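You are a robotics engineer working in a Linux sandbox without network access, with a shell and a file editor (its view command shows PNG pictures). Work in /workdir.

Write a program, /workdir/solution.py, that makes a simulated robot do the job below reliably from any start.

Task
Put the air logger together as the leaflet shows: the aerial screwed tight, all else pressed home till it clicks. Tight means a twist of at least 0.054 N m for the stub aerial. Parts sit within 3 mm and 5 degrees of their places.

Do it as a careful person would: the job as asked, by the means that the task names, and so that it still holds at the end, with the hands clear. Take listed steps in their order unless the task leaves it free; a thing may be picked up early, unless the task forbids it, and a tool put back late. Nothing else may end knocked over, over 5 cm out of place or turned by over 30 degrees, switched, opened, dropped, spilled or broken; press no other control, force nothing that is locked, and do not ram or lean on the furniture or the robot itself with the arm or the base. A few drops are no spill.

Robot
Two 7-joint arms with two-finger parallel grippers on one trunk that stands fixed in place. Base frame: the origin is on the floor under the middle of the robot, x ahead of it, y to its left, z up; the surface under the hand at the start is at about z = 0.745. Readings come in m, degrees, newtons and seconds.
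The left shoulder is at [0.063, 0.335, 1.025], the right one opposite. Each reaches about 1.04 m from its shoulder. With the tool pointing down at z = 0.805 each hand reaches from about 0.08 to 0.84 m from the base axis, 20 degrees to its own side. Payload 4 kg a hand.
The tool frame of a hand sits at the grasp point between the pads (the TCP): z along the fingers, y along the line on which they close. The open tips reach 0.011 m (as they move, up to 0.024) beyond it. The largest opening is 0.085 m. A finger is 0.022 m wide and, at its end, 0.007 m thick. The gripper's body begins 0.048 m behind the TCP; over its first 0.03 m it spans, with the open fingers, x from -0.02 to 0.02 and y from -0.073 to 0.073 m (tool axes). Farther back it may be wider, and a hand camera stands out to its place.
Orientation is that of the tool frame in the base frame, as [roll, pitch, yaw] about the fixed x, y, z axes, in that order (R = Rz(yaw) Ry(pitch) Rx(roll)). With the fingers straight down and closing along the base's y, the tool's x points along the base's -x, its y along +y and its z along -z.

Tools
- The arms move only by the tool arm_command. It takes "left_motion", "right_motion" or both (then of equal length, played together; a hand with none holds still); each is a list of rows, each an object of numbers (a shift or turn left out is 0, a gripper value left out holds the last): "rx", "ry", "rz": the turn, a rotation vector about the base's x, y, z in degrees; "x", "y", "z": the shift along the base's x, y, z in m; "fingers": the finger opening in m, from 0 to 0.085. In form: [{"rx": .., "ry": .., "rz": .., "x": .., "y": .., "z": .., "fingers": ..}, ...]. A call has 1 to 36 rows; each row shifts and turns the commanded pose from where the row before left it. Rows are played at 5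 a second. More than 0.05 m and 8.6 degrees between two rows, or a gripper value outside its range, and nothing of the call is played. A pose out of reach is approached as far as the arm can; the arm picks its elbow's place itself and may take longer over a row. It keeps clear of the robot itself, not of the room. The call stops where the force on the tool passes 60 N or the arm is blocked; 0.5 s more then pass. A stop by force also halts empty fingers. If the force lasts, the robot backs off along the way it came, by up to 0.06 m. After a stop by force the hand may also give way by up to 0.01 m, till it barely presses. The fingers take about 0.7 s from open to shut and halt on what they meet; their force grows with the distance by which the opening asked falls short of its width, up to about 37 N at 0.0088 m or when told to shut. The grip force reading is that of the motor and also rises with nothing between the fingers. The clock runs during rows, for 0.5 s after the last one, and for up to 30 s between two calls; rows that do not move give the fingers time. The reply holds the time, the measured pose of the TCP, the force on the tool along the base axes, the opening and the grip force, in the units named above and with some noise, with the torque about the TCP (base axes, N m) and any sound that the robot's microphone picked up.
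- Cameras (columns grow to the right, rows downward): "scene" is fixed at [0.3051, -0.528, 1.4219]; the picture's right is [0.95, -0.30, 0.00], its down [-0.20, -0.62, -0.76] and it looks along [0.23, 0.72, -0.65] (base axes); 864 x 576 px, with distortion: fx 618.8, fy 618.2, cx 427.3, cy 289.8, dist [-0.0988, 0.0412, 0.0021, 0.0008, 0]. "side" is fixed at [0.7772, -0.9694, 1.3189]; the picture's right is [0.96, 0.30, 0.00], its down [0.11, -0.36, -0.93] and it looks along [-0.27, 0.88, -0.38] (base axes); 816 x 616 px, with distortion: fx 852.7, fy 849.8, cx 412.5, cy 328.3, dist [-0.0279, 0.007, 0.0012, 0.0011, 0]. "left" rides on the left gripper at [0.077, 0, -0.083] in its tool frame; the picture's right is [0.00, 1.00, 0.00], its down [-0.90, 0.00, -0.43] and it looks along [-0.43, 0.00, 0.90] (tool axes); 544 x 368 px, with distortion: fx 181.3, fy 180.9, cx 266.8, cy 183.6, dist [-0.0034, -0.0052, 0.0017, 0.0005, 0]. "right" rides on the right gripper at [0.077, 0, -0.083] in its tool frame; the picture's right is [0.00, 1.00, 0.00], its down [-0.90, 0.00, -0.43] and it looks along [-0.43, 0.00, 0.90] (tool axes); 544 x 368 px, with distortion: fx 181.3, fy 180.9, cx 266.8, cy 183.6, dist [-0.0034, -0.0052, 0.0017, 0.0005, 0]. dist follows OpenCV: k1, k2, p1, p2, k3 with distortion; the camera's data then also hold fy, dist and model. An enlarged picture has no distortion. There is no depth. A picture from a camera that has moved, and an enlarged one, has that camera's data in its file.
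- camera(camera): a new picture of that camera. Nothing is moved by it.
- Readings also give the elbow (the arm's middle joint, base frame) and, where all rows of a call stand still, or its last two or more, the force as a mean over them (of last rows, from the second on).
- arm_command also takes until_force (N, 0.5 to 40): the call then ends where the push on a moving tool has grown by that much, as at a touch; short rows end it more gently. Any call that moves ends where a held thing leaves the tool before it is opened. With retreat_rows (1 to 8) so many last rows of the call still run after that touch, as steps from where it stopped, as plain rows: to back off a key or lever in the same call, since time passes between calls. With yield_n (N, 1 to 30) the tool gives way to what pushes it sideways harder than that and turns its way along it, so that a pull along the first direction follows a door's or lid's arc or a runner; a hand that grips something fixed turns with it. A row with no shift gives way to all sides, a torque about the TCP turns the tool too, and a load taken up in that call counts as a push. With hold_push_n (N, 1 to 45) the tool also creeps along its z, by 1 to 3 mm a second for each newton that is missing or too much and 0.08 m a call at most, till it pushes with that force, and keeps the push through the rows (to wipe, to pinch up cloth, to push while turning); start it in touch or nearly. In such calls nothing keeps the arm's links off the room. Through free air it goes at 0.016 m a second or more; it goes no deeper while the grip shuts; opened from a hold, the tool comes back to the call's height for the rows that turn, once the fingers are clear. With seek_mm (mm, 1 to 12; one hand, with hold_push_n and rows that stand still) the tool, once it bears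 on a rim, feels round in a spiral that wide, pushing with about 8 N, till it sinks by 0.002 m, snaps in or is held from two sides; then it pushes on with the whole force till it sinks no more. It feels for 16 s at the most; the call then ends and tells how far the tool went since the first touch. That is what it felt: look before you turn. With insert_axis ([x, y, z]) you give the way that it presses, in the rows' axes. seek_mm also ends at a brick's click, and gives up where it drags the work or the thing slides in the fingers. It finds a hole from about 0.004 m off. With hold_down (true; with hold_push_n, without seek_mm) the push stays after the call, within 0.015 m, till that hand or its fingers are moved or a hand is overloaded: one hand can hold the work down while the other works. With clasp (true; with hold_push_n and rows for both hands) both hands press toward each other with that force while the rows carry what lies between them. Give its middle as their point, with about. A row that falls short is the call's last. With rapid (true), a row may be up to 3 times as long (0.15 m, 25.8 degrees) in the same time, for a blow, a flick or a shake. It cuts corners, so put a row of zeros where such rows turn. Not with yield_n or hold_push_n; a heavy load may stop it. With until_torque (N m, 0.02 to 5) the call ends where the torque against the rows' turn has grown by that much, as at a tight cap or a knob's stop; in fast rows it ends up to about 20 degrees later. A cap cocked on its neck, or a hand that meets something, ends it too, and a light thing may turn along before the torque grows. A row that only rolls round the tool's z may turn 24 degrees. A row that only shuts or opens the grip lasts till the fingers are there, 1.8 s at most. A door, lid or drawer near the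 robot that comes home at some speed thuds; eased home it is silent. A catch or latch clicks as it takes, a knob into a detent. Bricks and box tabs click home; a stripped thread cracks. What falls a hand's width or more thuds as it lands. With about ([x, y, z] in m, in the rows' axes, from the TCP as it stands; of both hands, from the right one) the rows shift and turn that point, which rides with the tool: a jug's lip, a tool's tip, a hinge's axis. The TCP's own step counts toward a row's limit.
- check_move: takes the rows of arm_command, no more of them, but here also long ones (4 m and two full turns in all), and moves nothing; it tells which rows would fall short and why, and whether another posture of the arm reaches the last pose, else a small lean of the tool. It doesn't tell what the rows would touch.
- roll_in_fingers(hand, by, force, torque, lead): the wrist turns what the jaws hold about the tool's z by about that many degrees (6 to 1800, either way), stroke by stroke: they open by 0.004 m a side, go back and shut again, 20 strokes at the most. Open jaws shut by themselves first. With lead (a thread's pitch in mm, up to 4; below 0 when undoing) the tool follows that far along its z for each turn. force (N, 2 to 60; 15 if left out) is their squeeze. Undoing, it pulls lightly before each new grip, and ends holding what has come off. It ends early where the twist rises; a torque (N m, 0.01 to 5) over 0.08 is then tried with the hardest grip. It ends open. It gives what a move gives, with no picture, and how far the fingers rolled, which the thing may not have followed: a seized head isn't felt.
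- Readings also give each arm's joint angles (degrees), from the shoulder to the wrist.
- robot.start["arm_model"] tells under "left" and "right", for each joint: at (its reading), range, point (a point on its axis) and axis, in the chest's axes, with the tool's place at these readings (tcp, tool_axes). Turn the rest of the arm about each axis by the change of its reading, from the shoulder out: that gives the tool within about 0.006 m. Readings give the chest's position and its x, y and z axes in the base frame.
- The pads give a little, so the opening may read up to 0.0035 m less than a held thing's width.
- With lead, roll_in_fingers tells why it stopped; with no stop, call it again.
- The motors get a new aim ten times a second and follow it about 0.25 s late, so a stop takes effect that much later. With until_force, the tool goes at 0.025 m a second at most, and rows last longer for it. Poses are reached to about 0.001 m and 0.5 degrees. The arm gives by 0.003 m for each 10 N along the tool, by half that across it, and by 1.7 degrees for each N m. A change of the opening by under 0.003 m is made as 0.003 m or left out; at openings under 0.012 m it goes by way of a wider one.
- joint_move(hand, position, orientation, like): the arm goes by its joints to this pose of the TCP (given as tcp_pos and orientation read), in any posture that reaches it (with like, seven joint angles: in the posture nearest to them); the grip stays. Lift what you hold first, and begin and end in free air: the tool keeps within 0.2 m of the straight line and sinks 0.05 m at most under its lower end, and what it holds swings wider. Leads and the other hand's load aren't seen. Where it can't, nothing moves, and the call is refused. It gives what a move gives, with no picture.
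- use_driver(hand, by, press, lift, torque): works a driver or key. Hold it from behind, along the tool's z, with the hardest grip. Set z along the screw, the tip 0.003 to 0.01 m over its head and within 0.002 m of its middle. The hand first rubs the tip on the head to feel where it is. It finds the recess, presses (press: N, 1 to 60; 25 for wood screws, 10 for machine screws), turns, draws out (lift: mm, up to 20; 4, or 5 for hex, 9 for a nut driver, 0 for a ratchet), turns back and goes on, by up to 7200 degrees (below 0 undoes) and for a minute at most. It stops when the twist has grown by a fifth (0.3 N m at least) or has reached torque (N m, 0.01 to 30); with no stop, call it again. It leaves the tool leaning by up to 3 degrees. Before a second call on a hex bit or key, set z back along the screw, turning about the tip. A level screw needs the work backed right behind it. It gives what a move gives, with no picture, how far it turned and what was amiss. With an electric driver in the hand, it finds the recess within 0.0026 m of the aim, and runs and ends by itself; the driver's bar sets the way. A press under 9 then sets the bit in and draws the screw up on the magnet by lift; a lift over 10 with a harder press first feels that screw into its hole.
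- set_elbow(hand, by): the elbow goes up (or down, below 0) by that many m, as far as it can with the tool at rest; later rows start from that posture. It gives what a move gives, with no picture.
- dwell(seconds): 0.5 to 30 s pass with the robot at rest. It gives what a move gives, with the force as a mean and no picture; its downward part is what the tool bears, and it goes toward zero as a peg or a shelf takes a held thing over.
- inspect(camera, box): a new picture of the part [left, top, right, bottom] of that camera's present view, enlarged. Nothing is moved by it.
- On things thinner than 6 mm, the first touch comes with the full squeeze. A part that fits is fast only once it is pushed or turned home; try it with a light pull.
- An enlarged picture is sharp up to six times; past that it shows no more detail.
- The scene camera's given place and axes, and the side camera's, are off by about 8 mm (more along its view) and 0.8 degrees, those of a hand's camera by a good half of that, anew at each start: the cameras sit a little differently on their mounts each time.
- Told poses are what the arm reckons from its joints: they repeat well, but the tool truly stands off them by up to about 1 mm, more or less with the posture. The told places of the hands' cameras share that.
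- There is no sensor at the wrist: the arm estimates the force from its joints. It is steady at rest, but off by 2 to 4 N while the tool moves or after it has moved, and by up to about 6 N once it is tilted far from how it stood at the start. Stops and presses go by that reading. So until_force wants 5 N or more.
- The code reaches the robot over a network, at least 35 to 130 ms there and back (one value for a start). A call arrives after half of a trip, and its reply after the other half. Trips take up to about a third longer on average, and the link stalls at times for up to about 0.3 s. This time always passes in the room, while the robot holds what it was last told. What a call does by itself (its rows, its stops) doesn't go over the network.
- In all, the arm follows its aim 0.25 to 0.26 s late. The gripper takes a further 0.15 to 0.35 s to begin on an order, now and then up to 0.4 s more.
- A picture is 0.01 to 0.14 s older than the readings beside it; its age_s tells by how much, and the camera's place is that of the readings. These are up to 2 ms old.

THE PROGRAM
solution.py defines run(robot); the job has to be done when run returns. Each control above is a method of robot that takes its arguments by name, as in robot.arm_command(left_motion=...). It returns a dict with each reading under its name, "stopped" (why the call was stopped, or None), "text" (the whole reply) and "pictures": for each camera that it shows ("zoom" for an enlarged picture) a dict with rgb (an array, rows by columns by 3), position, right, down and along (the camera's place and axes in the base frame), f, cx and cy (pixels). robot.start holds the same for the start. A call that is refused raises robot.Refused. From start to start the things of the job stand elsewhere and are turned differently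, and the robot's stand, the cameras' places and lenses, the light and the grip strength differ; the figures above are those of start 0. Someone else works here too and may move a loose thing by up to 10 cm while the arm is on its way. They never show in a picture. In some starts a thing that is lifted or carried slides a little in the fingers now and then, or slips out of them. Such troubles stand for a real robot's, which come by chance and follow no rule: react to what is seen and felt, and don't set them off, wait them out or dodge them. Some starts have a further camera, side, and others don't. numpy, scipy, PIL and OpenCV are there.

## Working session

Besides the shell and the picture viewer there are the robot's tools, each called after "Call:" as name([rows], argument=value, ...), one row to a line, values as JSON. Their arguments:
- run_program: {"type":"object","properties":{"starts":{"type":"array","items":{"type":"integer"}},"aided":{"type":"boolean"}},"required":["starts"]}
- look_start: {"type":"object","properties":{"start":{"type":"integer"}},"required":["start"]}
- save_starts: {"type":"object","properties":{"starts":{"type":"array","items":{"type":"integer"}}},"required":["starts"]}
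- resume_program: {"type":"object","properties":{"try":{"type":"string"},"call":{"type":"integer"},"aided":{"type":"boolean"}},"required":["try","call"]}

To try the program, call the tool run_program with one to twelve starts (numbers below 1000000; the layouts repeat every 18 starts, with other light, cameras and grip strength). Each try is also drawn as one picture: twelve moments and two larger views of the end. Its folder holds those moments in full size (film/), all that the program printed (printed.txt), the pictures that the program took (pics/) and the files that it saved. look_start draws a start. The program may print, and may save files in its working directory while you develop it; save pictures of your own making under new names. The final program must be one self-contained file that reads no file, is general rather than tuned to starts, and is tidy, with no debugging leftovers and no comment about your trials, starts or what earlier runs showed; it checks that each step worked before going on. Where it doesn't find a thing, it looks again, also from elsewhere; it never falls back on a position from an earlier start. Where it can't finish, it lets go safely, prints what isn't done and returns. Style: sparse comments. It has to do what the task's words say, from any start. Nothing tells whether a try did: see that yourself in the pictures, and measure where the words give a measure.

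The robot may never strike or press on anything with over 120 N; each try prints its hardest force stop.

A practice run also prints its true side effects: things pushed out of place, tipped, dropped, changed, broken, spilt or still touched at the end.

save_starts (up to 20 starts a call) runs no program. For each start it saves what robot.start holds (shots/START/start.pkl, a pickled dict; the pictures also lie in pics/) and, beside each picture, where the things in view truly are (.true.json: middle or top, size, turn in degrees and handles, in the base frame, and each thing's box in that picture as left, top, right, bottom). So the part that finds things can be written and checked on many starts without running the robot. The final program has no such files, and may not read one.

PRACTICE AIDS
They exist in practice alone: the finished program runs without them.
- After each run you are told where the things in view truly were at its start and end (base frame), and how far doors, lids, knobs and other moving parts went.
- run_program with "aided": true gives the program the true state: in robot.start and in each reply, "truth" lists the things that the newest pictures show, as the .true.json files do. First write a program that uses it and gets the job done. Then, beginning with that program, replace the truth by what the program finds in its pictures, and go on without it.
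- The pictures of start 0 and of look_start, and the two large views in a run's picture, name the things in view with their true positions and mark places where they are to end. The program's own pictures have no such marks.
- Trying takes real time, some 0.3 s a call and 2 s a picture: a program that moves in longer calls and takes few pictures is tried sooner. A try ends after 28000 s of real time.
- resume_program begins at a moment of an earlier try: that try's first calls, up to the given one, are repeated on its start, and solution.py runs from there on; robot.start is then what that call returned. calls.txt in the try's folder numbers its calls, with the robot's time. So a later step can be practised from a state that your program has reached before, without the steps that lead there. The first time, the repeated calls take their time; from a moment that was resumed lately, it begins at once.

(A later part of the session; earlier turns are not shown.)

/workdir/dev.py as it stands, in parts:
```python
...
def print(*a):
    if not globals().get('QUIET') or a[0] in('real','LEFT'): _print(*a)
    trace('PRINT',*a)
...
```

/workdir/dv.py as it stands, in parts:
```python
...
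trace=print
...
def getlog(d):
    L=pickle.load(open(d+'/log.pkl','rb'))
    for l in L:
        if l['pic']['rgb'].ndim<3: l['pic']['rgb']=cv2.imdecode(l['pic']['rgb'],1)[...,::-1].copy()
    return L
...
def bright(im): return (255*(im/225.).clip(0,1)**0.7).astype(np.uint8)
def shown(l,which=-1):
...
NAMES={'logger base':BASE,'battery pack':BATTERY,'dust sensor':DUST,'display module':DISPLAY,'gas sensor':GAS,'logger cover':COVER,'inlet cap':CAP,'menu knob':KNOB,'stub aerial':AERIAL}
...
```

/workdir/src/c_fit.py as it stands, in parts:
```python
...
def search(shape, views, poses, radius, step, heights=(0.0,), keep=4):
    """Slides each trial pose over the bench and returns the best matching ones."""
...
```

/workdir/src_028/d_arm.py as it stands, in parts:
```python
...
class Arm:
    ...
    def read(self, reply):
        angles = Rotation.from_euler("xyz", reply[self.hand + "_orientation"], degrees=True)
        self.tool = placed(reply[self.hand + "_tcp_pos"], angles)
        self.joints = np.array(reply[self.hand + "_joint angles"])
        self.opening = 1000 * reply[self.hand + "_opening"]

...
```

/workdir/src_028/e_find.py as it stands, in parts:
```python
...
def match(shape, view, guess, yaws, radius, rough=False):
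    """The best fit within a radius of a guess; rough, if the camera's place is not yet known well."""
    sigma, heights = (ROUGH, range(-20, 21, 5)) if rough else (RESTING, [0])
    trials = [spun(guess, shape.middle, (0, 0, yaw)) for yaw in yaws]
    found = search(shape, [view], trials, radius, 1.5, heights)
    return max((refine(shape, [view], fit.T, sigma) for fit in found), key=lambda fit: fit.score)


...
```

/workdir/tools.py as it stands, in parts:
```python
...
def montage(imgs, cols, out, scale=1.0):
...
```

View /workdir/pics/m.png

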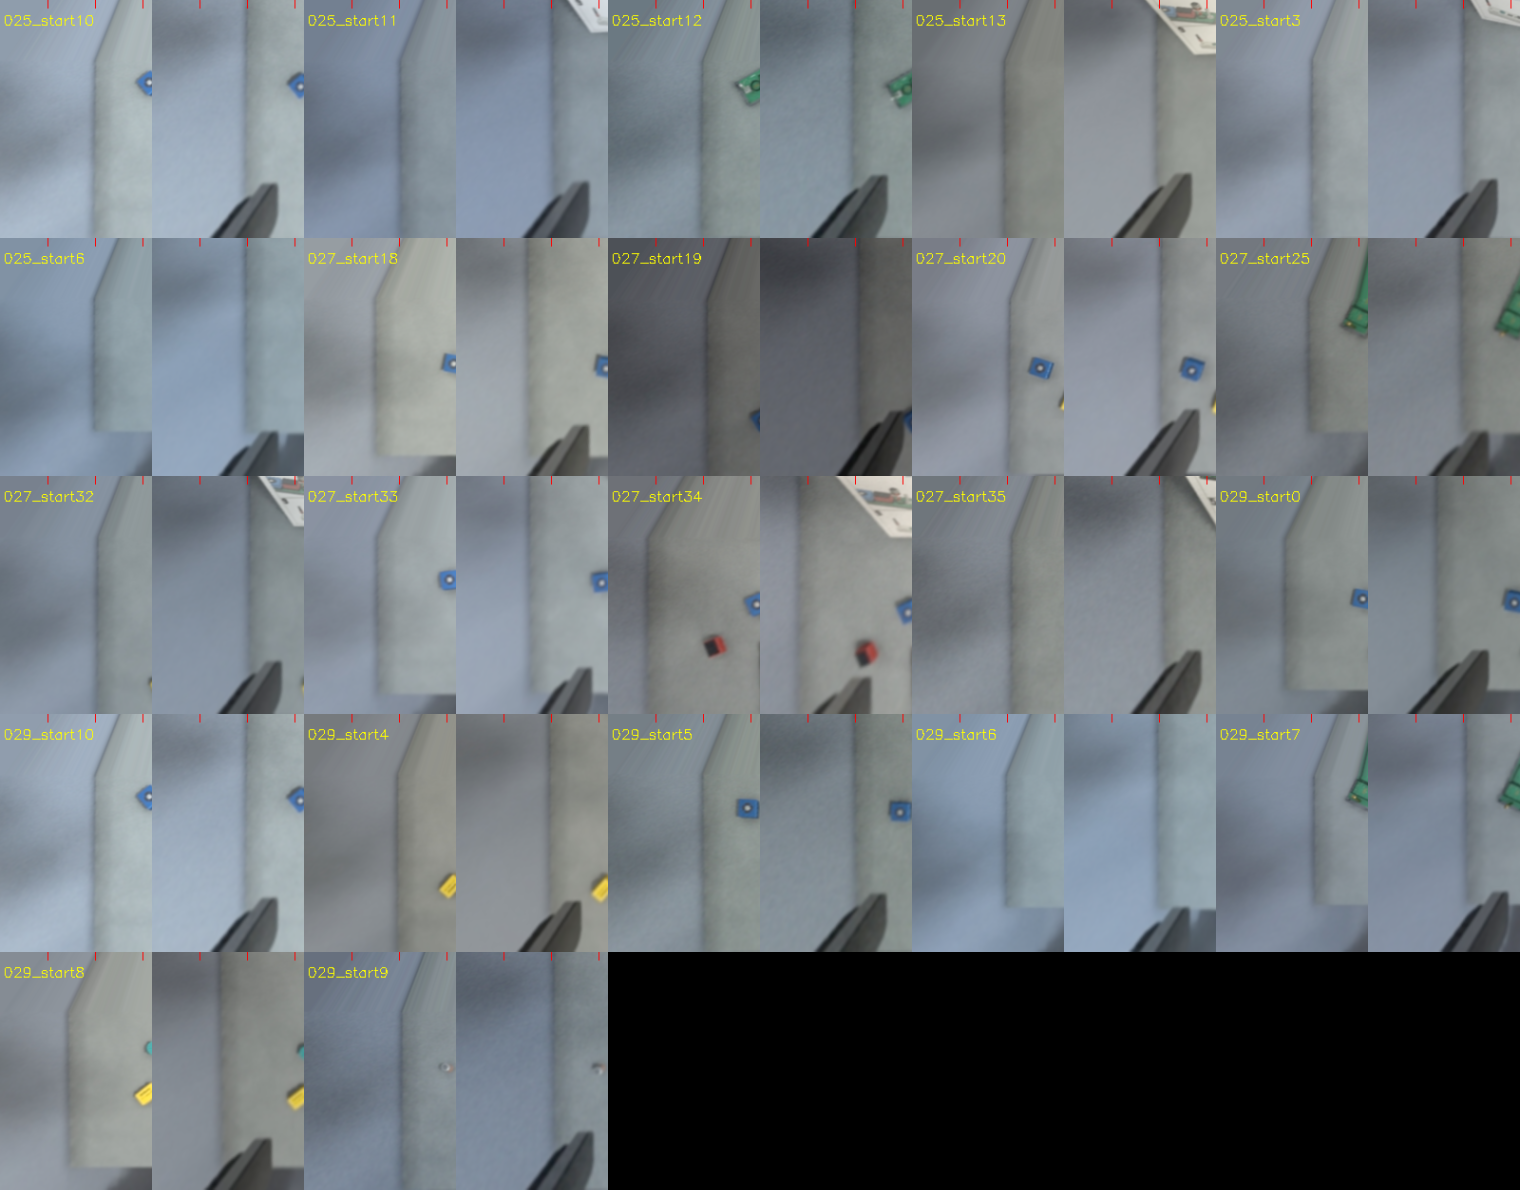

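```bash
cd /workdir; awk '/DROPPED inlet cap/{f=1} f' runs/029_start7/trace.txt | grep -v 'charts\|^discover' | sed -n 8,62p | cut -c1-230
```

```text
examine inlet cap [587.7 289.5] 0.15 [565.09 249.33 771.88  31.5   23.94  -4.51] tilt 40 true-est [  1.98 -29.13 -25.09] tilt 180
  [386] 916s travel/travel l [ 379.7  249.9 1040. ] [179.9, -0.3, 0.0] o=68.0 F=[1.7, -1.8, -1.6]  q=[ 29   4  16 104  -1  72 -12]  
  [388] 918s travel/travel l [ 570.3  250.5 1039.2] [179.9, 0.0, 0.0] o=68.0 F=[-1.5, -1.2, 1.4]  q=[20 30 19 69 -9 83 -2]  
  [390] 920s travel/travel l [ 570.2   -0.4 1039.8] [-180.0, 0.0, 0.0] o=68.0 F=[0.9, 0.5, 0.1]  q=[ 39  45  19  42 -13  95 -27]  
  [392] 923s travel/travel l [ 379.9    0.1 1040.5] [179.7, -0.1, 0.1] o=68.0 F=[0.8, -1.1, -2.4]  q=[ 59  21  20  82  -7  78 -39]  
  [394] 932s travel/travel l [549.  188.2 910.2] [179.9, 0.1, -128.3] o=68.0 F=[-0.3, -0.6, -0.7]  q=[ 27  34  18  86 -12  62 122]  
  [396] 939s travel/travel l [603.9 207.7 910.2] [179.8, 0.1, -13.4] o=68.0 F=[0.8, -1.0, -0.5]  q=[ 24  41  21  74 -15  67  12]  
  [398] 945s travel/travel l [562.9 250.3 909.7] [179.8, 0.2, 101.8] o=68.0 F=[1.4, -0.5, -1.0]  q=[  21   34   20   86  -13   61 -100]  
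fallen (0.82, 179) (0.82, 179) (0.82, 179) (0.81, 179) (0.81, 179) (0.81, 179) (0.81, 179) (0.81, 179)
examine inlet cap [570. 216.] 0.82 [ 570.53  216.52  761.67   15.44 -178.8     0.2 ] tilt 179 true-est [-0.46 -0.5  -0.62] tilt 180
  [400] 966s travel/travel l [ 240.1  389.7 1060.4] [180.0, -0.2, -0.1] o=68.0 F=[1.4, -1.9, 1.4]  q=[ 11 -19  20 118   6  80   6]  
  [401] 973s travel/travel r [486.1 186.8 959.5] [179.8, -0.2, -69.0] o=85.1 F=[-2.5, 0.6, -1.6]  q=[  54   58   18   28  -16   95 -115]  
calib view 0.91 [623.56 366.63 741.69   0.92   0.08 -25.56]
  [403] 979s travel/travel r [499.1 203.  890.2] [179.9, 0.2, 10.8] o=85.1 F=[-1.7, 1.2, 0.1]  q=[ 54  64  18  29 -16  89 -35]  
calib view 0.99 [625.79 358.23 737.35  -0.05   0.57 -25.94]
  [405] 986s travel/travel r [485.4 187.5 960.3] [179.8, 0.0, 91.0] o=85.1 F=[-1.0, -0.2, -0.6]  q=[ 54  58  17  29 -14  94  45]  
calib view 0.99 [632.64 358.54 734.54  -1.     0.54 -25.6 ]
  [407] 992s travel/travel r [498.6 203.7 889.8] [-179.9, 0.0, 170.6] o=85.1 F=[-1.8, 0.5, -1.2]  q=[ 55  64  20  29 -18  89 125]  
calib view 0.95 [634.52 366.83 737.58  -0.25  -0.56 -25.53]
calib [-5.47  2.06 -7.86  0.69  0.25  0.6 ] [630.51 362.45 745.    -0.01   0.   -26.14] 0.6433210212004096
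  [409] 995s pick/rise r [498.7 203.8 894.9] [-179.9, 0.0, 170.6] o=85.1 F=[-1.8, -0.1, -2.2]    
  [410] 998s travel/travel r [518.9 214.1 870.5] [-179.9, 39.4, -176.7] o=85.1 F=[-2.3, -0.9, -1.7]  q=[73 53 18 72 31 40 98]  
recheck inlet cap 0.89 [ 570.13  217.86  761.21   29.77 -176.97    0.14] [-0.04  1.39 -0.63] true-est [-0.06 -1.83 -0.17] tilt 180
  [412] 1000s shift/pick r [544.4 215.6 793.8] [-179.7, 39.4, -175.6] o=41.6 F=[-3.2, -0.3, -0.2]    
recheck inlet cap 0.85 [ 570.07  217.53  761.21   23.07 -177.96    0.11] [ 0.17 -0.29  4.33] true-est [ 0.   -1.51 -0.17] tilt 180
  [414] 1002s shift/pick r [561.3 217.6 772.6] [-179.7, 39.3, 180.0] o=41.6 F=[-3.2, -0.4, -0.9] {'until_force': 12}   
  [415] 1003s pick/fingers r [561.2 217.7 772.7] [-179.7, 39.4, 180.0] o=26.4 F=[-2.6, -0.1, -0.9]    
grip 0.57 [-1.27 -0.27  0.16 -0.07 -0.09  0.39] true-est [-0.43 -0.67  0.84] tilt 176
  [417] 1004s shift/pick r [560.7 217.4 792.8] [-179.7, 39.3, 179.9] o=26.4 F=[-1.8, -0.4, -3.0]    
shift right 140 195 4.79320871442969 inlet cap
put_down 2.0 [540.    60.   758.45 -36.53 -88.19 -58.11]
  [418] 1007s carry/rise r [561.1 217.5 830. ] [-179.7, 39.3, 179.9] o=26.4 F=[-1.8, -1.1, -3.2]    
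carry 0 4
  [419] 1009s travel/travel r [561.1 217.8 935.8] [-179.6, 39.5, -180.0] o=26.4 F=[-3.2, -0.8, -1.2]  q=[ 70  53  21  58  22  52 109]  
  [420] 1014s travel/travel r [545.6  49.9 934.6] [179.6, -49.9, 120.5] o=26.4 F=[-1.5, 3.2, 0.6]  q=[ 23  55  16  61 -60  90 123]  
  [421] 1015s travel/travel r [545.5  50.  825.7] [179.4, -50.3, 120.7] o=26.4 F=[-0.8, 1.9, 1.9]  q=[ 24  64  18  64 -64  84 133]  
  [422] 1016s shift/put_down r [545.2  50.1 780.9] [179.5, -50.0, 120.6] o=26.4 F=[-0.8, 1.5, 1.7]    
regauge (0.5, [-0.01, -0.09, -0.0, 0.0]) (0.47, [-0.0, -0.08, -0.1, -0.0]) (0.47, [0.13, -0.11, -0.64, -1.73]) (0.5, [-0.01, -0.09, -0.0, 0.0]) true-est [ 0.52 -0.91  1.54] tilt 91
  [424] 1018s shift/put_down r [545.7  50.2 776.4] [179.5, -50.0, 120.6] o=26.4 F=[-2.1, 1.6, 1.7]    
  [425] 1020s release/lower r [546.  50. 768.] [179.5, -50.0, 120.6] o=26.4 F=[-1.3, 1.0, 2.4] {'until_force': 5}  STOP stopped in row 8 (right hand): the force on the tool changed by as much as was asked; the commanded pose now l
  [426] 1021s put_down/release r [546.  50. 768.] [179.5, -50.0, 120.6] o=26.4 F=[-1.3, 1.1, 2.0]    
  [427] 1022s let_go/fingers r [546.   49.9 767.9] [179.5, -50.0, 120.6] o=40.0 F=[-1.2, 1.1, 1.6]    
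  [428] 1023s release/let_go r [561.3  23.  794.2] [179.5, -50.0, 120.6] o=40.0 F=[-1.2, 2.6, 0.6]    
  [429] 1025s pick/rise r [561.1  23.3 895.1] [179.6, -49.9, 120.5] o=40.0 F=[-1.7, 2.2, 0.9]    
  [430] 1026s travel/travel r [561.3  23.  935.1] [179.4, -50.0, 120.6] o=40.0 F=[-0.2, 2.6, 1.7]  q=[ 20  56  17  58 -59  93 124]  
  [431] 1030s travel/travel r [494.9 108.6 934.2] [-180.0, 40.2, 120.2] o=40.0 F=[-2.0, -2.4, -2.3]  q=[ 65  66  19  30  19 103  67]  
  [432] 1031s travel/travel r [501.5 114.6 879. ] [-179.9, 40.2, 120.1] o=40.0 F=[-2.5, -1.8, -2.4]  q=[ 65  70  18  30  19 100  64]  
recheck inlet cap 0.77 [541.08  59.75 758.45 -39.94 -87.4  -61.2 ] [-0.21  0.78  0.  ] true-est [-0.57 -0.99 -0.45] tilt 90
  [434] 1033s shift/pick r [522.3  97.9 794.4] [-179.8, 40.3, 116.0] o=40.0 F=[-2.5, -1.9, -3.4]    
recheck inlet cap 0.43 [539.71  62.24 758.45 -39.14 -87.6  -60.47] [ 0.04 -0.15 -0.  ] true-est [ 0.93 -3.42 -0.45] tilt 90
PRINT inlet cap: the inlet cap is not where it was
  [436] 1034s back_off/fingers r [522.2  98.1 794.8] [-179.8, 40.2, 116.0] o=48.0 F=[-2.3, -1.8, -3.0]    
  [437] 1036s back_off/rise r [515.9  91.7 896.3] [180.0, 40.1, 115.9] o=48.0 F=[-2.3, -1.5, -0.7]    
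  [438] 1042s travel/travel r [ 366.7  225.9 1040.2] [179.8, -0.3, 0.0] o=48.0 F=[-0.8, 0.9, -0.6]  q=[ 66  51  19  29 -15 101 -56]  
  [440] 1044s travel/travel r [ 479.1  145.8 1040.8] [-180.0, 0.0, 0.1] o=48.0 F=[-1.5, 0.3, -1.2]  q=[ 53  51  18  29 -14 101 -44]  
```

```bash
cd /workdir; awk '/DROPPED aerial/{f=1} f' runs/029_start4/trace.txt | grep -v 'travel/travel.*10[34][0-9]\.[0-9 ]\]\|^discover' | sed -n 1,75p | cut -c1-230
```

```text
DROPPED aerial carry [0.565, -0.012, 0.751] tilt 93 tool [572.3  -8.2 901.8]
PRINT aerial: drop carry 93
  [520] 1184s back_off/fingers r [572.3  -8.1 901.8] [-179.9, -0.2, 8.9] o=67.9 F=[1.8, 0.6, -2.0]    
  [521] 1189s travel/travel r [576.9 -42.5 910. ] [-179.8, 0.0, -82.5] o=67.9 F=[1.3, 2.8, -2.6]  q=[  39   45   21   66  -16   71 -101]  
  [523] 1196s travel/travel r [602.   10.2 909.9] [179.8, 0.0, 32.3] o=67.9 F=[1.6, 0.0, -2.4]  q=[ 38  52  17  50 -14  79   7]  
  [525] 1202s travel/travel r [542.9  10.6 910. ] [179.8, -0.1, 147.5] o=67.9 F=[0.8, 0.8, -3.7]  q=[ 43  45  17  66 -12  71 120]  
fallen (0.78, 93) (0.77, 92) (0.77, 93) (0.77, 93) (0.76, 93) (0.76, 93) (0.27, 16) (0.25, 16)
examine aerial [572.3  -8.2] 0.78 [543.3  -43.86 751.96 -47.34  82.88  40.46] tilt 93 true-est [ 0.05 -0.41  0.91] tilt 93
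  [527] 1219s travel/travel r [518.2  -6.5 890.6] [150.2, 2.9, 56.0] o=67.9 F=[0.6, -2.0, -2.1]  q=[62 43 20 83 20 56 -2]  
recheck aerial 0.59 [542.8  -43.89 752.66 -96.18 -50.96 -91.68] [-0.01 -0.4   0.02] true-est [ 0.38 -0.26  0.21] tilt 93
  [529] 1221s shift/pick r [534.2 -19.  788.8] [150.1, 2.9, 55.9] o=26.0 F=[2.4, -0.5, -2.7]    
recheck aerial 0.59 [543.36 -43.99 752.66 -96.15 -50.99 -91.65] [ 0.01  0.52 -0.  ] true-est [-0.16 -0.17  0.21] tilt 93
  [531] 1223s shift/pick r [539.8 -23.4 777.1] [150.1, 2.9, 56.0] o=26.0 F=[1.6, -0.8, -2.5] {'until_force': 12}   
  [532] 1224s pick/fingers r [539.7 -23.5 777. ] [150.1, 2.9, 56.0] o=0.0 F=[1.8, 1.0, -2.2]    
  [533] 1226s pick/fingers r [539.7 -23.4 777.1] [150.1, 2.9, 56.0] o=26.7 F=[1.8, 0.9, -2.2]    
PRINT aerial: the grip missed
  [534] 1227s back_off/fingers r [539.7 -23.4 777.1] [150.1, 2.9, 56.0] o=34.7 F=[1.8, 1.0, -2.2]    
  [535] 1228s back_off/rise r [539.8 -22.9 895.4] [150.2, 2.8, 56.0] o=34.7 F=[0.6, -0.3, -5.0]    
  [544] 1242s travel/travel r [ 616.  -220.   909.9] [-179.8, 0.0, -100.2] o=34.7 F=[0.9, -1.0, -2.5]  q=[  22   42   20   72  -14   68 -101]  
  [546] 1249s travel/travel r [ 656.3 -177.2  910.5] [179.7, 0.0, 14.6] o=34.7 F=[2.1, -0.9, -3.1]  q=[ 23  49  19  58 -15  75   9]  
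  [548] 1256s travel/travel r [ 600.  -159.3  909.8] [179.8, 0.1, 129.7] o=34.7 F=[0.6, -0.3, -2.9]  q=[ 27  42  19  73 -13  68 122]  
fallen (0.45, 90) (0.41, 90) (0.41, 90) (0.38, 90) (0.38, 90) (0.36, 97) (0.35, 98) (0.33, 14)
examine aerial [ 622. -186.] 0.45 [ 650.86 -110.89  779.42   50.23   92.37  -90.31] tilt 90 true-est [-80.93 134.78 -28.14] tilt 93
  [550] 1276s travel/travel r [588.9 -30.5 909.9] [-180.0, 0.1, -82.1] o=34.7 F=[2.6, 0.5, -2.3]  q=[  39   48   21   61  -16   74 -102]  
  [552] 1282s travel/travel r [613.6  22.8 910.4] [-180.0, 0.1, 32.8] o=34.7 F=[2.2, -0.9, -3.9]  q=[ 38  56  17  43 -14  83   6]  
  [554] 1289s travel/travel r [554.5  23.2 909.8] [179.8, 0.1, 147.7] o=34.7 F=[2.1, -1.6, -0.9]  q=[ 43  47  17  61 -13  73 120]  
fallen (0.72, 95) (0.39, 90) (0.39, 90) (0.39, 90) (0.3, 32) (0.29, 32) (0.28, 106) (0.28, 106)
examine aerial [584.   4.] 0.72 [551.56 -47.99 753.16 -57.77  77.68  35.83] tilt 95 true-est [ 0.23 -0.69  0.98] tilt 93
PRINT aerial: no hand can get at it
  [556] 1300s back_off/fingers r [554.5  23.2 909.7] [179.8, 0.1, 147.7] o=42.8 F=[2.2, -1.6, -0.9]    
  [565] 1320s travel/travel r [ 615.6 -220.2  910.2] [180.0, -0.1, -100.1] o=42.8 F=[1.8, -0.4, -2.7]  q=[  22   42   21   72  -15   68 -101]  
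  [567] 1327s travel/travel r [ 655.5 -177.3  909.7] [179.9, -0.1, 14.9] o=42.8 F=[1.0, -1.1, -2.4]  q=[ 22  48  19  59 -14  75   9]  
  [569] 1333s travel/travel r [ 599.4 -158.8  909.8] [179.9, 0.1, 129.6] o=42.8 F=[3.7, -0.9, -4.3]  q=[ 28  42  19  73 -14  68 122]  
fallen (0.44, 90) (0.43, 90) (0.41, 90) (0.4, 90) (0.39, 90) (0.38, 96) (0.36, 97) (0.34, 96)
examine aerial [ 622. -186.] 0.44 [ 650.68 -110.97  779.53   59.69   81.56  -79.63] tilt 90 true-est [-80.79 134.85 -28.44] tilt 93
  [571] 1354s travel/travel r [588.7 -31.  910. ] [-179.9, 0.1, -82.3] o=42.8 F=[1.1, -1.8, -2.0]  q=[  39   47   20   61  -16   74 -102]  
  [573] 1360s travel/travel r [613.5  22.6 909.5] [179.9, 0.1, 32.8] o=42.8 F=[1.1, -0.1, -3.5]  q=[ 38  56  18  44 -14  83   7]  
  [575] 1367s travel/travel r [554.3  23.  909.3] [179.8, 0.1, 147.8] o=42.8 F=[1.4, -0.3, -4.3]  q=[ 43  47  17  61 -13  73 120]  
fallen (0.74, 93) (0.72, 93) (0.4, 90) (0.39, 90) (0.27, 104) (0.26, 104) (0.25, 105) (0.25, 102)
examine aerial [584.   4.] 0.74 [552.39 -48.95 752.05 -45.89  85.96  51.32] tilt 93 true-est [ 0.26 -0.29  0.98] tilt 93
  [577] 1382s travel/travel r [523.8 -14.1 889.1] [150.2, 3.0, 61.7] o=42.8 F=[2.2, -1.1, -2.1]  q=[62 41 20 87 22 51  2]  
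recheck aerial 0.48 [551.77 -47.95 752.95 -92.15 -55.26 -87.45] [ 0.03 -1.02 -0.  ] true-est [ 0.93 -1.32  0.09] tilt 93
  [579] 1384s shift/pick r [539.8 -24.  789.6] [150.2, 3.1, 61.7] o=26.7 F=[1.2, 0.7, -4.2]    
recheck aerial 0.48 [552.09 -47.68 752.95 -92.18 -55.23 -87.48] [0.02 0.16 0.  ] true-est [ 0.58 -1.57  0.09] tilt 93
  [581] 1386s shift/pick r [546.2 -27.3 777.5] [150.2, 3.1, 61.7] o=26.7 F=[0.7, -0.9, -2.1] {'until_force': 12}   
  [582] 1387s pick/fingers r [546.1 -27.  778. ] [150.2, 3.0, 61.7] o=0.0 F=[0.0, 1.2, -1.9]    
  [583] 1388s pick/fingers r [546.  -27.1 777.1] [150.2, 3.1, 61.7] o=26.7 F=[0.6, 1.9, -2.3]    
PRINT aerial: the grip missed
  [584] 1390s back_off/fingers r [546.  -27.1 777.2] [150.2, 3.1, 61.7] o=34.7 F=[0.6, 2.0, -2.3]    
  [585] 1391s back_off/rise r [545.8 -27.3 895. ] [150.2, 3.0, 61.8] o=34.7 F=[0.7, -1.5, -4.4]    
  [594] 1406s travel/travel r [ 615.9 -220.7  909.3] [-179.9, -0.1, -100.2] o=34.7 F=[1.5, 1.3, -2.6]  q=[  22   42   20   72  -14   68 -101]  
  [596] 1412s travel/travel r [ 655.5 -176.8  909.2] [179.8, 0.0, 14.6] o=34.7 F=[2.2, 1.1, -2.0]  q=[ 23  49  20  59 -15  75   9]  
  [598] 1419s travel/travel r [ 599.4 -159.8  909.4] [179.8, 0.1, 129.6] o=34.7 F=[1.1, 0.5, -4.0]  q=[ 28  42  20  73 -14  68 122]  
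fallen (0.39, 90) (0.37, 89) (0.36, 91) (0.36, 97) (0.36, 91) (0.35, 91) (0.33, 4) (0.32, 14)
examine aerial [ 622. -186.] 0.39 [ 651.11 -115.48  778.86   59.87   80.92  -79.39] tilt 90 true-est [-81.2  139.36 -27.95] tilt 93
  [600] 1440s travel/travel r [587.3 -30.9 910.1] [-179.9, 0.1, -82.0] o=34.7 F=[2.1, -1.3, -3.0]  q=[  39   47   21   61  -16   74 -102]  
  [602] 1446s travel/travel r [611.6  23.3 909.6] [179.8, 0.1, 32.7] o=34.7 F=[1.2, -0.9, -3.4]  q=[ 39  55  18  44 -15  82   7]  
  [604] 1453s travel/travel r [552.4  22.2 910.2] [179.9, 0.0, 147.8] o=34.7 F=[2.4, -0.7, -2.4]  q=[ 44  47  18  62 -14  73 121]  
fallen (0.37, 6) (0.37, 90) (0.35, 27) (0.35, 18) (0.32, 15) (0.31, 13) (0.3, 104) (0.3, 32)
examine aerial [582.   4.] 0.37 [574.87 -52.59 784.74   1.25   5.67  -0.35] tilt 6 true-est [ -7.71  38.45 -72.44] tilt 93
  [614] 1482s travel/travel r [621.9 -33.2 909.8] [179.7, 0.1, -84.2] o=34.7 F=[1.4, 0.1, -4.3]  q=[  35   52   20   51  -16   79 -104]  
  [616] 1488s travel/travel r [648.2  20.1 910.5] [179.9, -0.1, 30.8] o=34.7 F=[1.3, -0.3, -2.7]  q=[ 35  62  17  30 -15  90   5]  
  [618] 1495s travel/travel r [588.7  21.8 910.7] [179.7, 0.0, 145.9] o=34.7 F=[2.0, 0.5, -3.3]  q=[ 40  51  18  52 -14  78 120]  
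fallen (0.44, 89) (0.43, 89) (0.43, 90) (0.43, 90) (0.35, 87) (0.32, 12) (0.32, 107) (0.3, 100)
examine aerial [618.   2.] 0.44 [644.58   0.74 751.96  73.3   60.16 -58.4 ] tilt 89 true-est [-74.84  23.14  -1.38] tilt 93
  [620] 1515s travel/travel r [568.1 -59.1 910.2] [-179.8, 0.0, -83.5] o=34.7 F=[-0.8, 0.7, -4.5]  q=[  39   43   21   70  -15   69 -101]  
  [622] 1521s travel/travel r [593.7  -6.  910.2] [179.9, 0.2, 31.5] o=34.7 F=[1.6, 1.3, -3.1]  q=[ 39  50  20  55 -15  77   9]  
  [624] 1528s travel/travel r [535.2  -4.4 909.5] [179.8, 0.1, 146.7] o=34.7 F=[2.7, 1.6, -1.9]  q=[ 43  43  17  70 -12  69 121]  
fallen (0.63, 91) (0.42, 96) (0.38, 96) (0.38, 97) (0.38, 14) (0.37, 96) (0.33, 17) (0.32, 32)
examine aerial [564. -24.] 0.63 [552.64 -48.84 749.91 -71.87  56.59  16.27] tilt 91 true-est [ 0.23 -0.57  1.81] tilt 93
  [626] 1544s travel/travel r [522.8 -15.7 888.2] [150.3, 1.3, 62.5] o=34.7 F=[2.8, -0.4, -3.6]  q=[62 40 20 90 23 47  1]  
recheck aerial 0.51 [551.85 -47.08 752.12 -89.88 -54.67 -88.23] [ 0.02 -1.52 -0.01] true-est [ 1.27 -2.46 -0.4 ] tilt 93
PRINT aerial: the aerial is not where it was
  [628] 1546s back_off/fingers r [523.  -15.9 887.2] [150.2, 0.8, 62.0] o=42.8 F=[1.8, -0.3, -1.9]    
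  [629] 1547s back_off/rise r [522.7 -16.2 895.5] [150.2, 0.8, 62.0] o=42.8 F=[0.5, -1.9, -4.6]    
```

```bash
cd /workdir; python - <<'E'
from dv import *
L=getlog('runs/029_start7'); M=getlog('runs/029_start4')
ims=[]
for l in [l for l in L if l['n'] in (433,435)]+[l for l in M if l['n'] in (528,530)]:
    ims+= [bright(l['pic']['rgb']),shown(l)]
montage(ims,4,'pics/m.png',0.85)
E
```

```text
(no output)
```

View /workdir/pics/m.png

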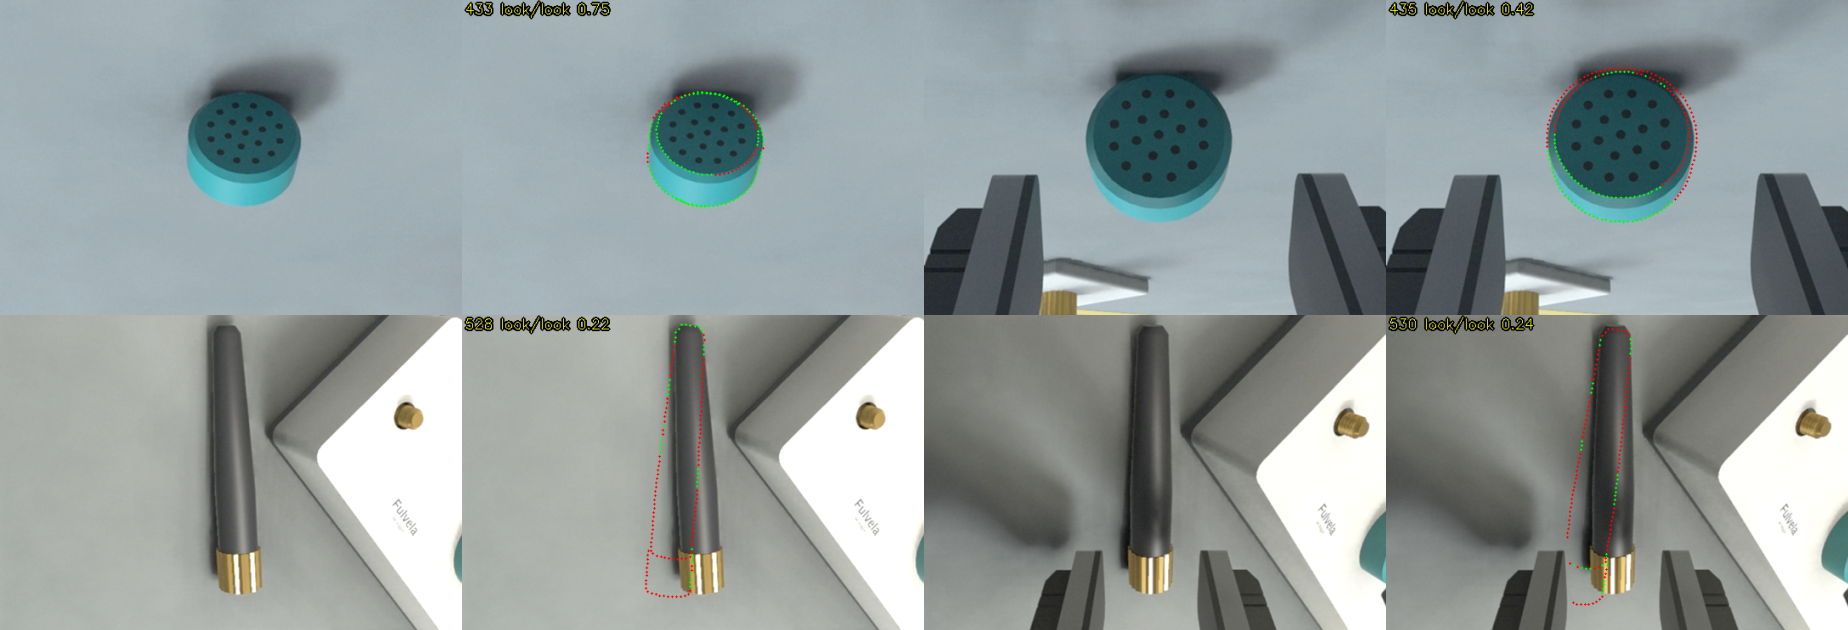

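```bash
cd /workdir; grep 'recheck base\|DROPPED\|PRINT\|^shift\|^discover base' runs/029_start5/trace.txt | cut -c1-150 | awk '{ if ($1=="recheck") { k=substr($0,19,16); if (k!=p) print; p=k } else print }' | head -70
```

```text
discover base [446. 164.] 0.93 [443.63 163.3  748.62  -0.27   0.06  93.52]
recheck base 0.81 [442.37 162.13 745.     0.     0.    93.56] [-0.16  0.77 -0.02] true-est [0.63 0.87 0.5 ] tilt 0
DROPPED battery base [0.509, 0.112, 0.753] tilt 0 tool [509.7 111.6 852.8]
PRINT battery: drop base 0
recheck base 0.04 [424.29 173.08 745.     0.     0.    85.57] [12.05 17.37 -7.99] true-est [-56.29  17.92   0.5 ] tilt 0
PRINT battery: the base is not where it was
PRINT battery: it slipped out of the fingers
discover base [366. 192.] 0.87 [369.06 189.66 745.    -0.     0.    86.98]
shift left 50 180 3.163810674441411 battery
recheck base 0.84 [367.86 189.49 745.     0.     0.    86.89] [-0.23  1.2  -0.09] true-est [0.14 1.51 0.5 ] tilt 0
recheck base 0.78 [368.07 190.33 745.     0.     0.    86.92] [ 0.85 -0.17  0.04] true-est [-0.07  0.67  0.5 ] tilt 0
recheck base 0.85 [367.58 190.21 745.    -0.     0.    86.77] [-0.15  0.48 -0.15] true-est [ 0.42 -0.21  0.5 ] tilt 0
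recheck base 0.83 [367.9  189.42 745.     0.     0.    86.79] [-0.77 -0.36  0.02] true-est [0.1  0.58 0.5 ] tilt 0
DROPPED dust sensor base [0.402, 0.171, 0.759] tilt 21 tool [402.7 169.7 852.9]
PRINT dust sensor: drop base 21
shift left 0 270 2.6658547102627628 dust sensor
recheck base 0.84 [367.74 189.69 745.     0.     0.    86.83] [0.27 0.17 0.04] true-est [0.26 0.31 0.5 ] tilt 0
recheck base 0.75 [367.97 190.21 745.     0.     0.    86.78] [ 0.53 -0.2  -0.04] true-est [ 0.03 -0.21  0.5 ] tilt 0
recheck base 0.78 [367.65 190.32 745.     0.     0.    86.74] [ 0.09  0.33 -0.04] true-est [-0.65 -0.32  0.5 ] tilt 0
DROPPED display carry [0.418, 0.202, 0.757] tilt 0 tool [412.3 146.5 891.7]
PRINT display: drop carry 0
shift left 0 90 36.72269810489642 display
PRINT display: it slipped out of the fingers
recheck base 0.83 [367.7  189.52 745.     0.     0.    86.74] [-0.79 -0.1  -0.  ] true-est [-0.7   0.48  0.5 ] tilt 0
recheck base 0.85 [367.61 189.66 745.     0.    -0.    86.75] [0.14 0.1  0.01] true-est [-0.61  0.34  0.5 ] tilt 0
recheck base 0.87 [367.41 189.6  745.     0.    -0.    86.78] [-0.08  0.2   0.03] true-est [-0.41  0.4   0.5 ] tilt 0
recheck base 0.81 [367.76 190.6  745.     0.    -0.    86.6 ] [ 1.03 -0.3  -0.18] true-est [-0.76 -0.6   0.5 ] tilt 0
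DROPPED gas sensor base [0.353, 0.246, 0.764] tilt 21 tool [356.5 244.  854.2]
PRINT gas sensor: drop base 21
PRINT gas sensor: not found: gas sensor
PRINT gas sensor: not found: gas sensor
PRINT gas sensor: not found: gas sensor
shift right 20 105 140.21904475818772 gas sensor
recheck base 0.81 [366.69 189.16 745.     0.     0.    86.78] [-0.29 -0.51 -0.14] true-est [0.31 0.84 0.5 ] tilt 0
recheck base 0.9 [366.81 190.02 745.    -0.     0.    86.84] [ 0.86 -0.06  0.06] true-est [ 0.19 -0.02  0.5 ] tilt 0
recheck base 0.82 [366.83 189.96 745.    -0.     0.    86.64] [-0.06 -0.03 -0.2 ] true-est [0.17 0.04 0.5 ] tilt 0
PRINT cover: it slipped out of the fingers
DROPPED cover carry [0.437, -0.055, 0.759] tilt 0 tool [457.4 -13.  889.9]
PRINT cover: drop carry 0
recheck base 0.94 [366.09 188.95 745.    -0.     0.    86.63] [-1.04  0.68 -0.01] true-est [0.91 1.05 0.5 ] tilt 0
recheck base 0.97 [365.75 188.74 745.    -0.     0.    86.98] [-0.24  0.33  0.36] true-est [1.25 0.26 0.5 ] tilt 0
DROPPED inlet cap carry [0.565, 0.12, 0.753] tilt 0 tool [524.6 129.9 895.3]
PRINT inlet cap: drop carry 0
recheck base 0.98 [367.1  188.   745.    -0.     0.    86.82] [-0.66 -1.39 -0.17] true-est [-0.1  1.   0.5] tilt 0
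recheck base 0.94 [367.16 188.67 745.     0.    -0.    86.81] [ 0.66 -0.02 -0.01] true-est [-0.16  0.33  0.5 ] tilt 0
recheck base 0.95 [367.64 188.87 745.     0.    -0.    86.78] [ 0.23 -0.47 -0.03] true-est [-0.64  0.13  0.5 ] tilt 0
DROPPED menu knob carry [0.342, 0.169, 0.787] tilt 0 tool [331.2 211.4 900.3]
PRINT menu knob: drop carry 0
PRINT menu knob: not found: menu knob
shift left 0 240 55.93865855091961 menu knob
recheck base 0.93 [368.3  188.66 745.     0.    -0.    86.95] [-0.17 -0.67  0.17] true-est [-1.3   0.34  0.5 ] tilt 0
recheck base 0.98 [368.09 188.98 745.     0.    -0.    86.82] [ 0.31  0.23 -0.13] true-est [-1.09  0.02  0.5 ] tilt 0
recheck base 0.99 [368.28 188.83 745.     0.    -0.    86.75] [-0.14 -0.2  -0.06] true-est [-1.28  0.17  0.5 ] tilt 0
recheck base 0.98 [368.89 188.97 745.     0.    -0.    86.46] [ 0.18 -0.6  -0.29] true-est [-0.89  0.03  0.5 ] tilt 0
recheck base 0.9 [367.62 188.44 745.     0.    -0.    86.36] [-0.61  1.24 -0.1 ] true-est [0.38 0.56 0.5 ] tilt 0
DROPPED aerial base [0.391, 0.109, 0.818] tilt 1 tool [390.5 108.3 891.7]
PRINT aerial: drop base 1
recheck base 0.92 [367.46 188.62 745.     0.    -0.    86.41] [0.17 0.17 0.05] true-est [0.54 0.38 0.5 ] tilt 0
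recheck base 0.94 [367.78 189.15 745.     0.    -0.    86.37] [ 0.55 -0.29 -0.04] true-est [ 0.22 -0.15  0.5 ] tilt 0
recheck base 0.95 [367.17 188.61 745.     0.    -0.    86.45] [-0.57  0.58  0.08] true-est [-0.17  0.39  0.5 ] tilt 0
PRINT LEFT []
PRINT real 5162 cpu 1147 pictures 442
```

```bash
cd /workdir; python - <<'E'
from dv import *
import re
ims=[]
for d,key in (('runs/029_start9','DROPPED aerial'),('runs/029_start5','DROPPED gas'),('runs/029_start5','DROPPED menu'),('runs/029_start5','DROPPED inlet')):
    t=open(d+'/trace.txt').read(); n=int(re.search(r'\[(\d+)\]',t[t.index(key):]).group(1))
    L=[l for l in getlog(d) if l['n']>n and 'examine' in l['who']][:3]
    ims+=[shown(l,0) for l in L]
montage(ims,3,'pics/m.png',0.9)
E
```

```text
(no output)
```

View /workdir/pics/m.png

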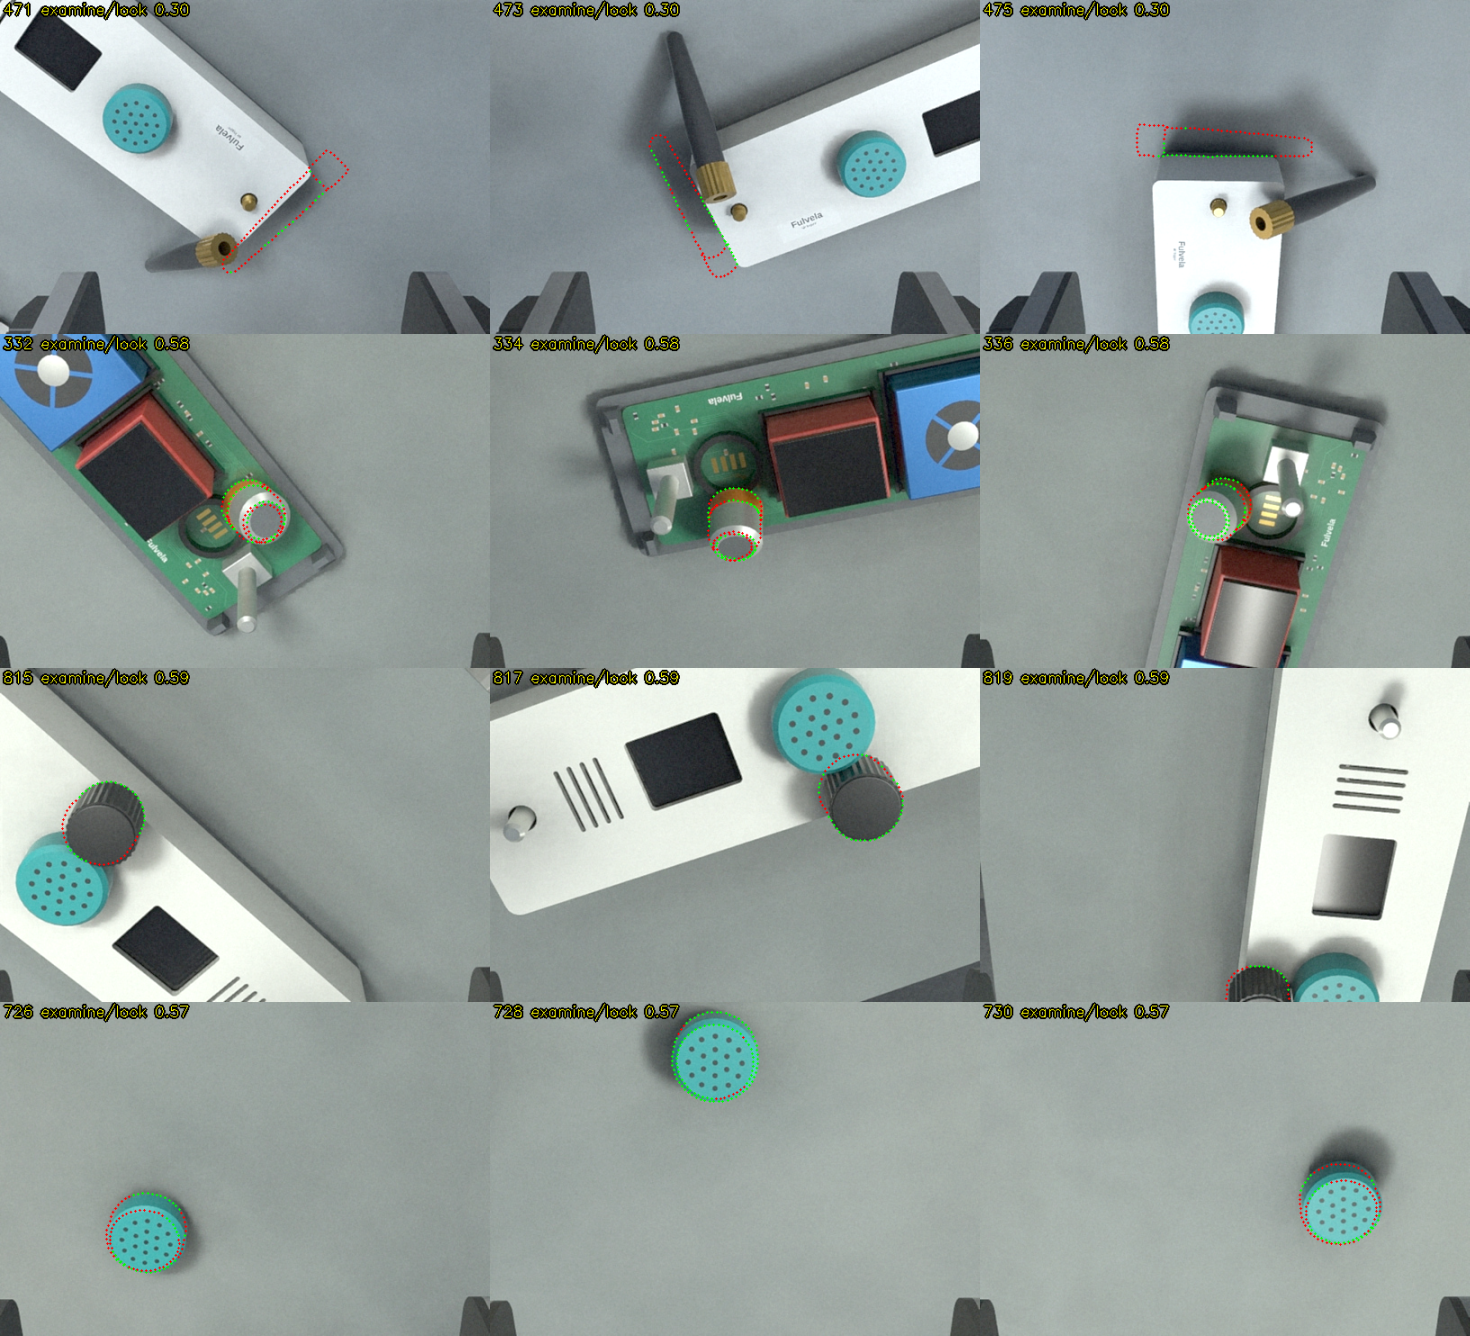

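```bash
cd /workdir; nproc; cat > exp/mk_fallen.py <<'E'
import sys; sys.path.insert(0,'/workdir')
from dv import *
import re
TRUE={v.name:k for k,v in NAMES.items()}; PART={v.name:v for v in NAMES.values()}
out=[]
for d in sorted(glob.glob('runs/02[4-9]_*')+glob.glob('runs/03*')):
    try: L={l['n']:l for l in getlog(d)}
    except Exception: continue
    n=0; last=0; fitted=[]
    for line in open(d+'/trace.txt'):
        m=re.match(r'  \[(\d+)\]',line)
        if m: n=int(m.group(1))
        m=re.match(r'DONE (.*?) \[',line)
        if m and m.group(1) not in fitted: fitted.append(m.group(1))
        m=re.match(r'examine (.*?) \[ *(\S+) +(\S+) *\] (\S+)',line)
        if m:
            ls=[L[k] for k in range(max(last+1,n-8),n+2) if k in L and 'examine' in L[k]['who']][-3:]; last=n+1
            if len(ls)<2: continue
            tr=ls[-1]['truth']; name=m.group(1)
            if TRUE[name] not in tr: continue
            ls=[{k:v for k,v in l.items() if k!='fits'} for l in ls]
            out.append(dict(run=d[5:],n=n,part=name,xy=np.array([float(m.group(2)),float(m.group(3))]),old=float(m.group(4)),ls=ls,truth=tr,fitted=[f for f in fitted if f!=name]))
# thin out repeats
seen={}; keep=[]
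for e in out:
    c=e['truth'][TRUE[e['part']]]['centre']; key=(e['run'],e['part'],tuple(np.round(e['xy']/25)),tuple(np.round(np.array(c)*100)))
    if key not in seen: seen[key]=1; keep.append(e)
print(len(out),len(keep)); pickle.dump(keep,open('exp/fallen.pkl','wb'))
for e in keep[:2]: print(e['truth'][TRUE[e['part']]])
E
python exp/mk_fallen.py; ls -la exp/fallen.pkl
```

```text
2
591 316
{'name': 'inlet cap', 'centre': [0.625, 0.101, 0.753], 'size': [0.027, 0.027, 0.016], 'yaw': -152.0, 'tilt': 0, 'foot_top_z': [0.745, 0.761]}
{'name': 'display module', 'centre': [0.395, 0.324, 0.757], 'size': [0.032, 0.026, 0.023], 'yaw': -72.0, 'tilt': 0, 'foot_top_z': [0.745, 0.768]}
-rw-r--r-- 1 agent agent 577070535 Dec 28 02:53 exp/fallen.pkl
```

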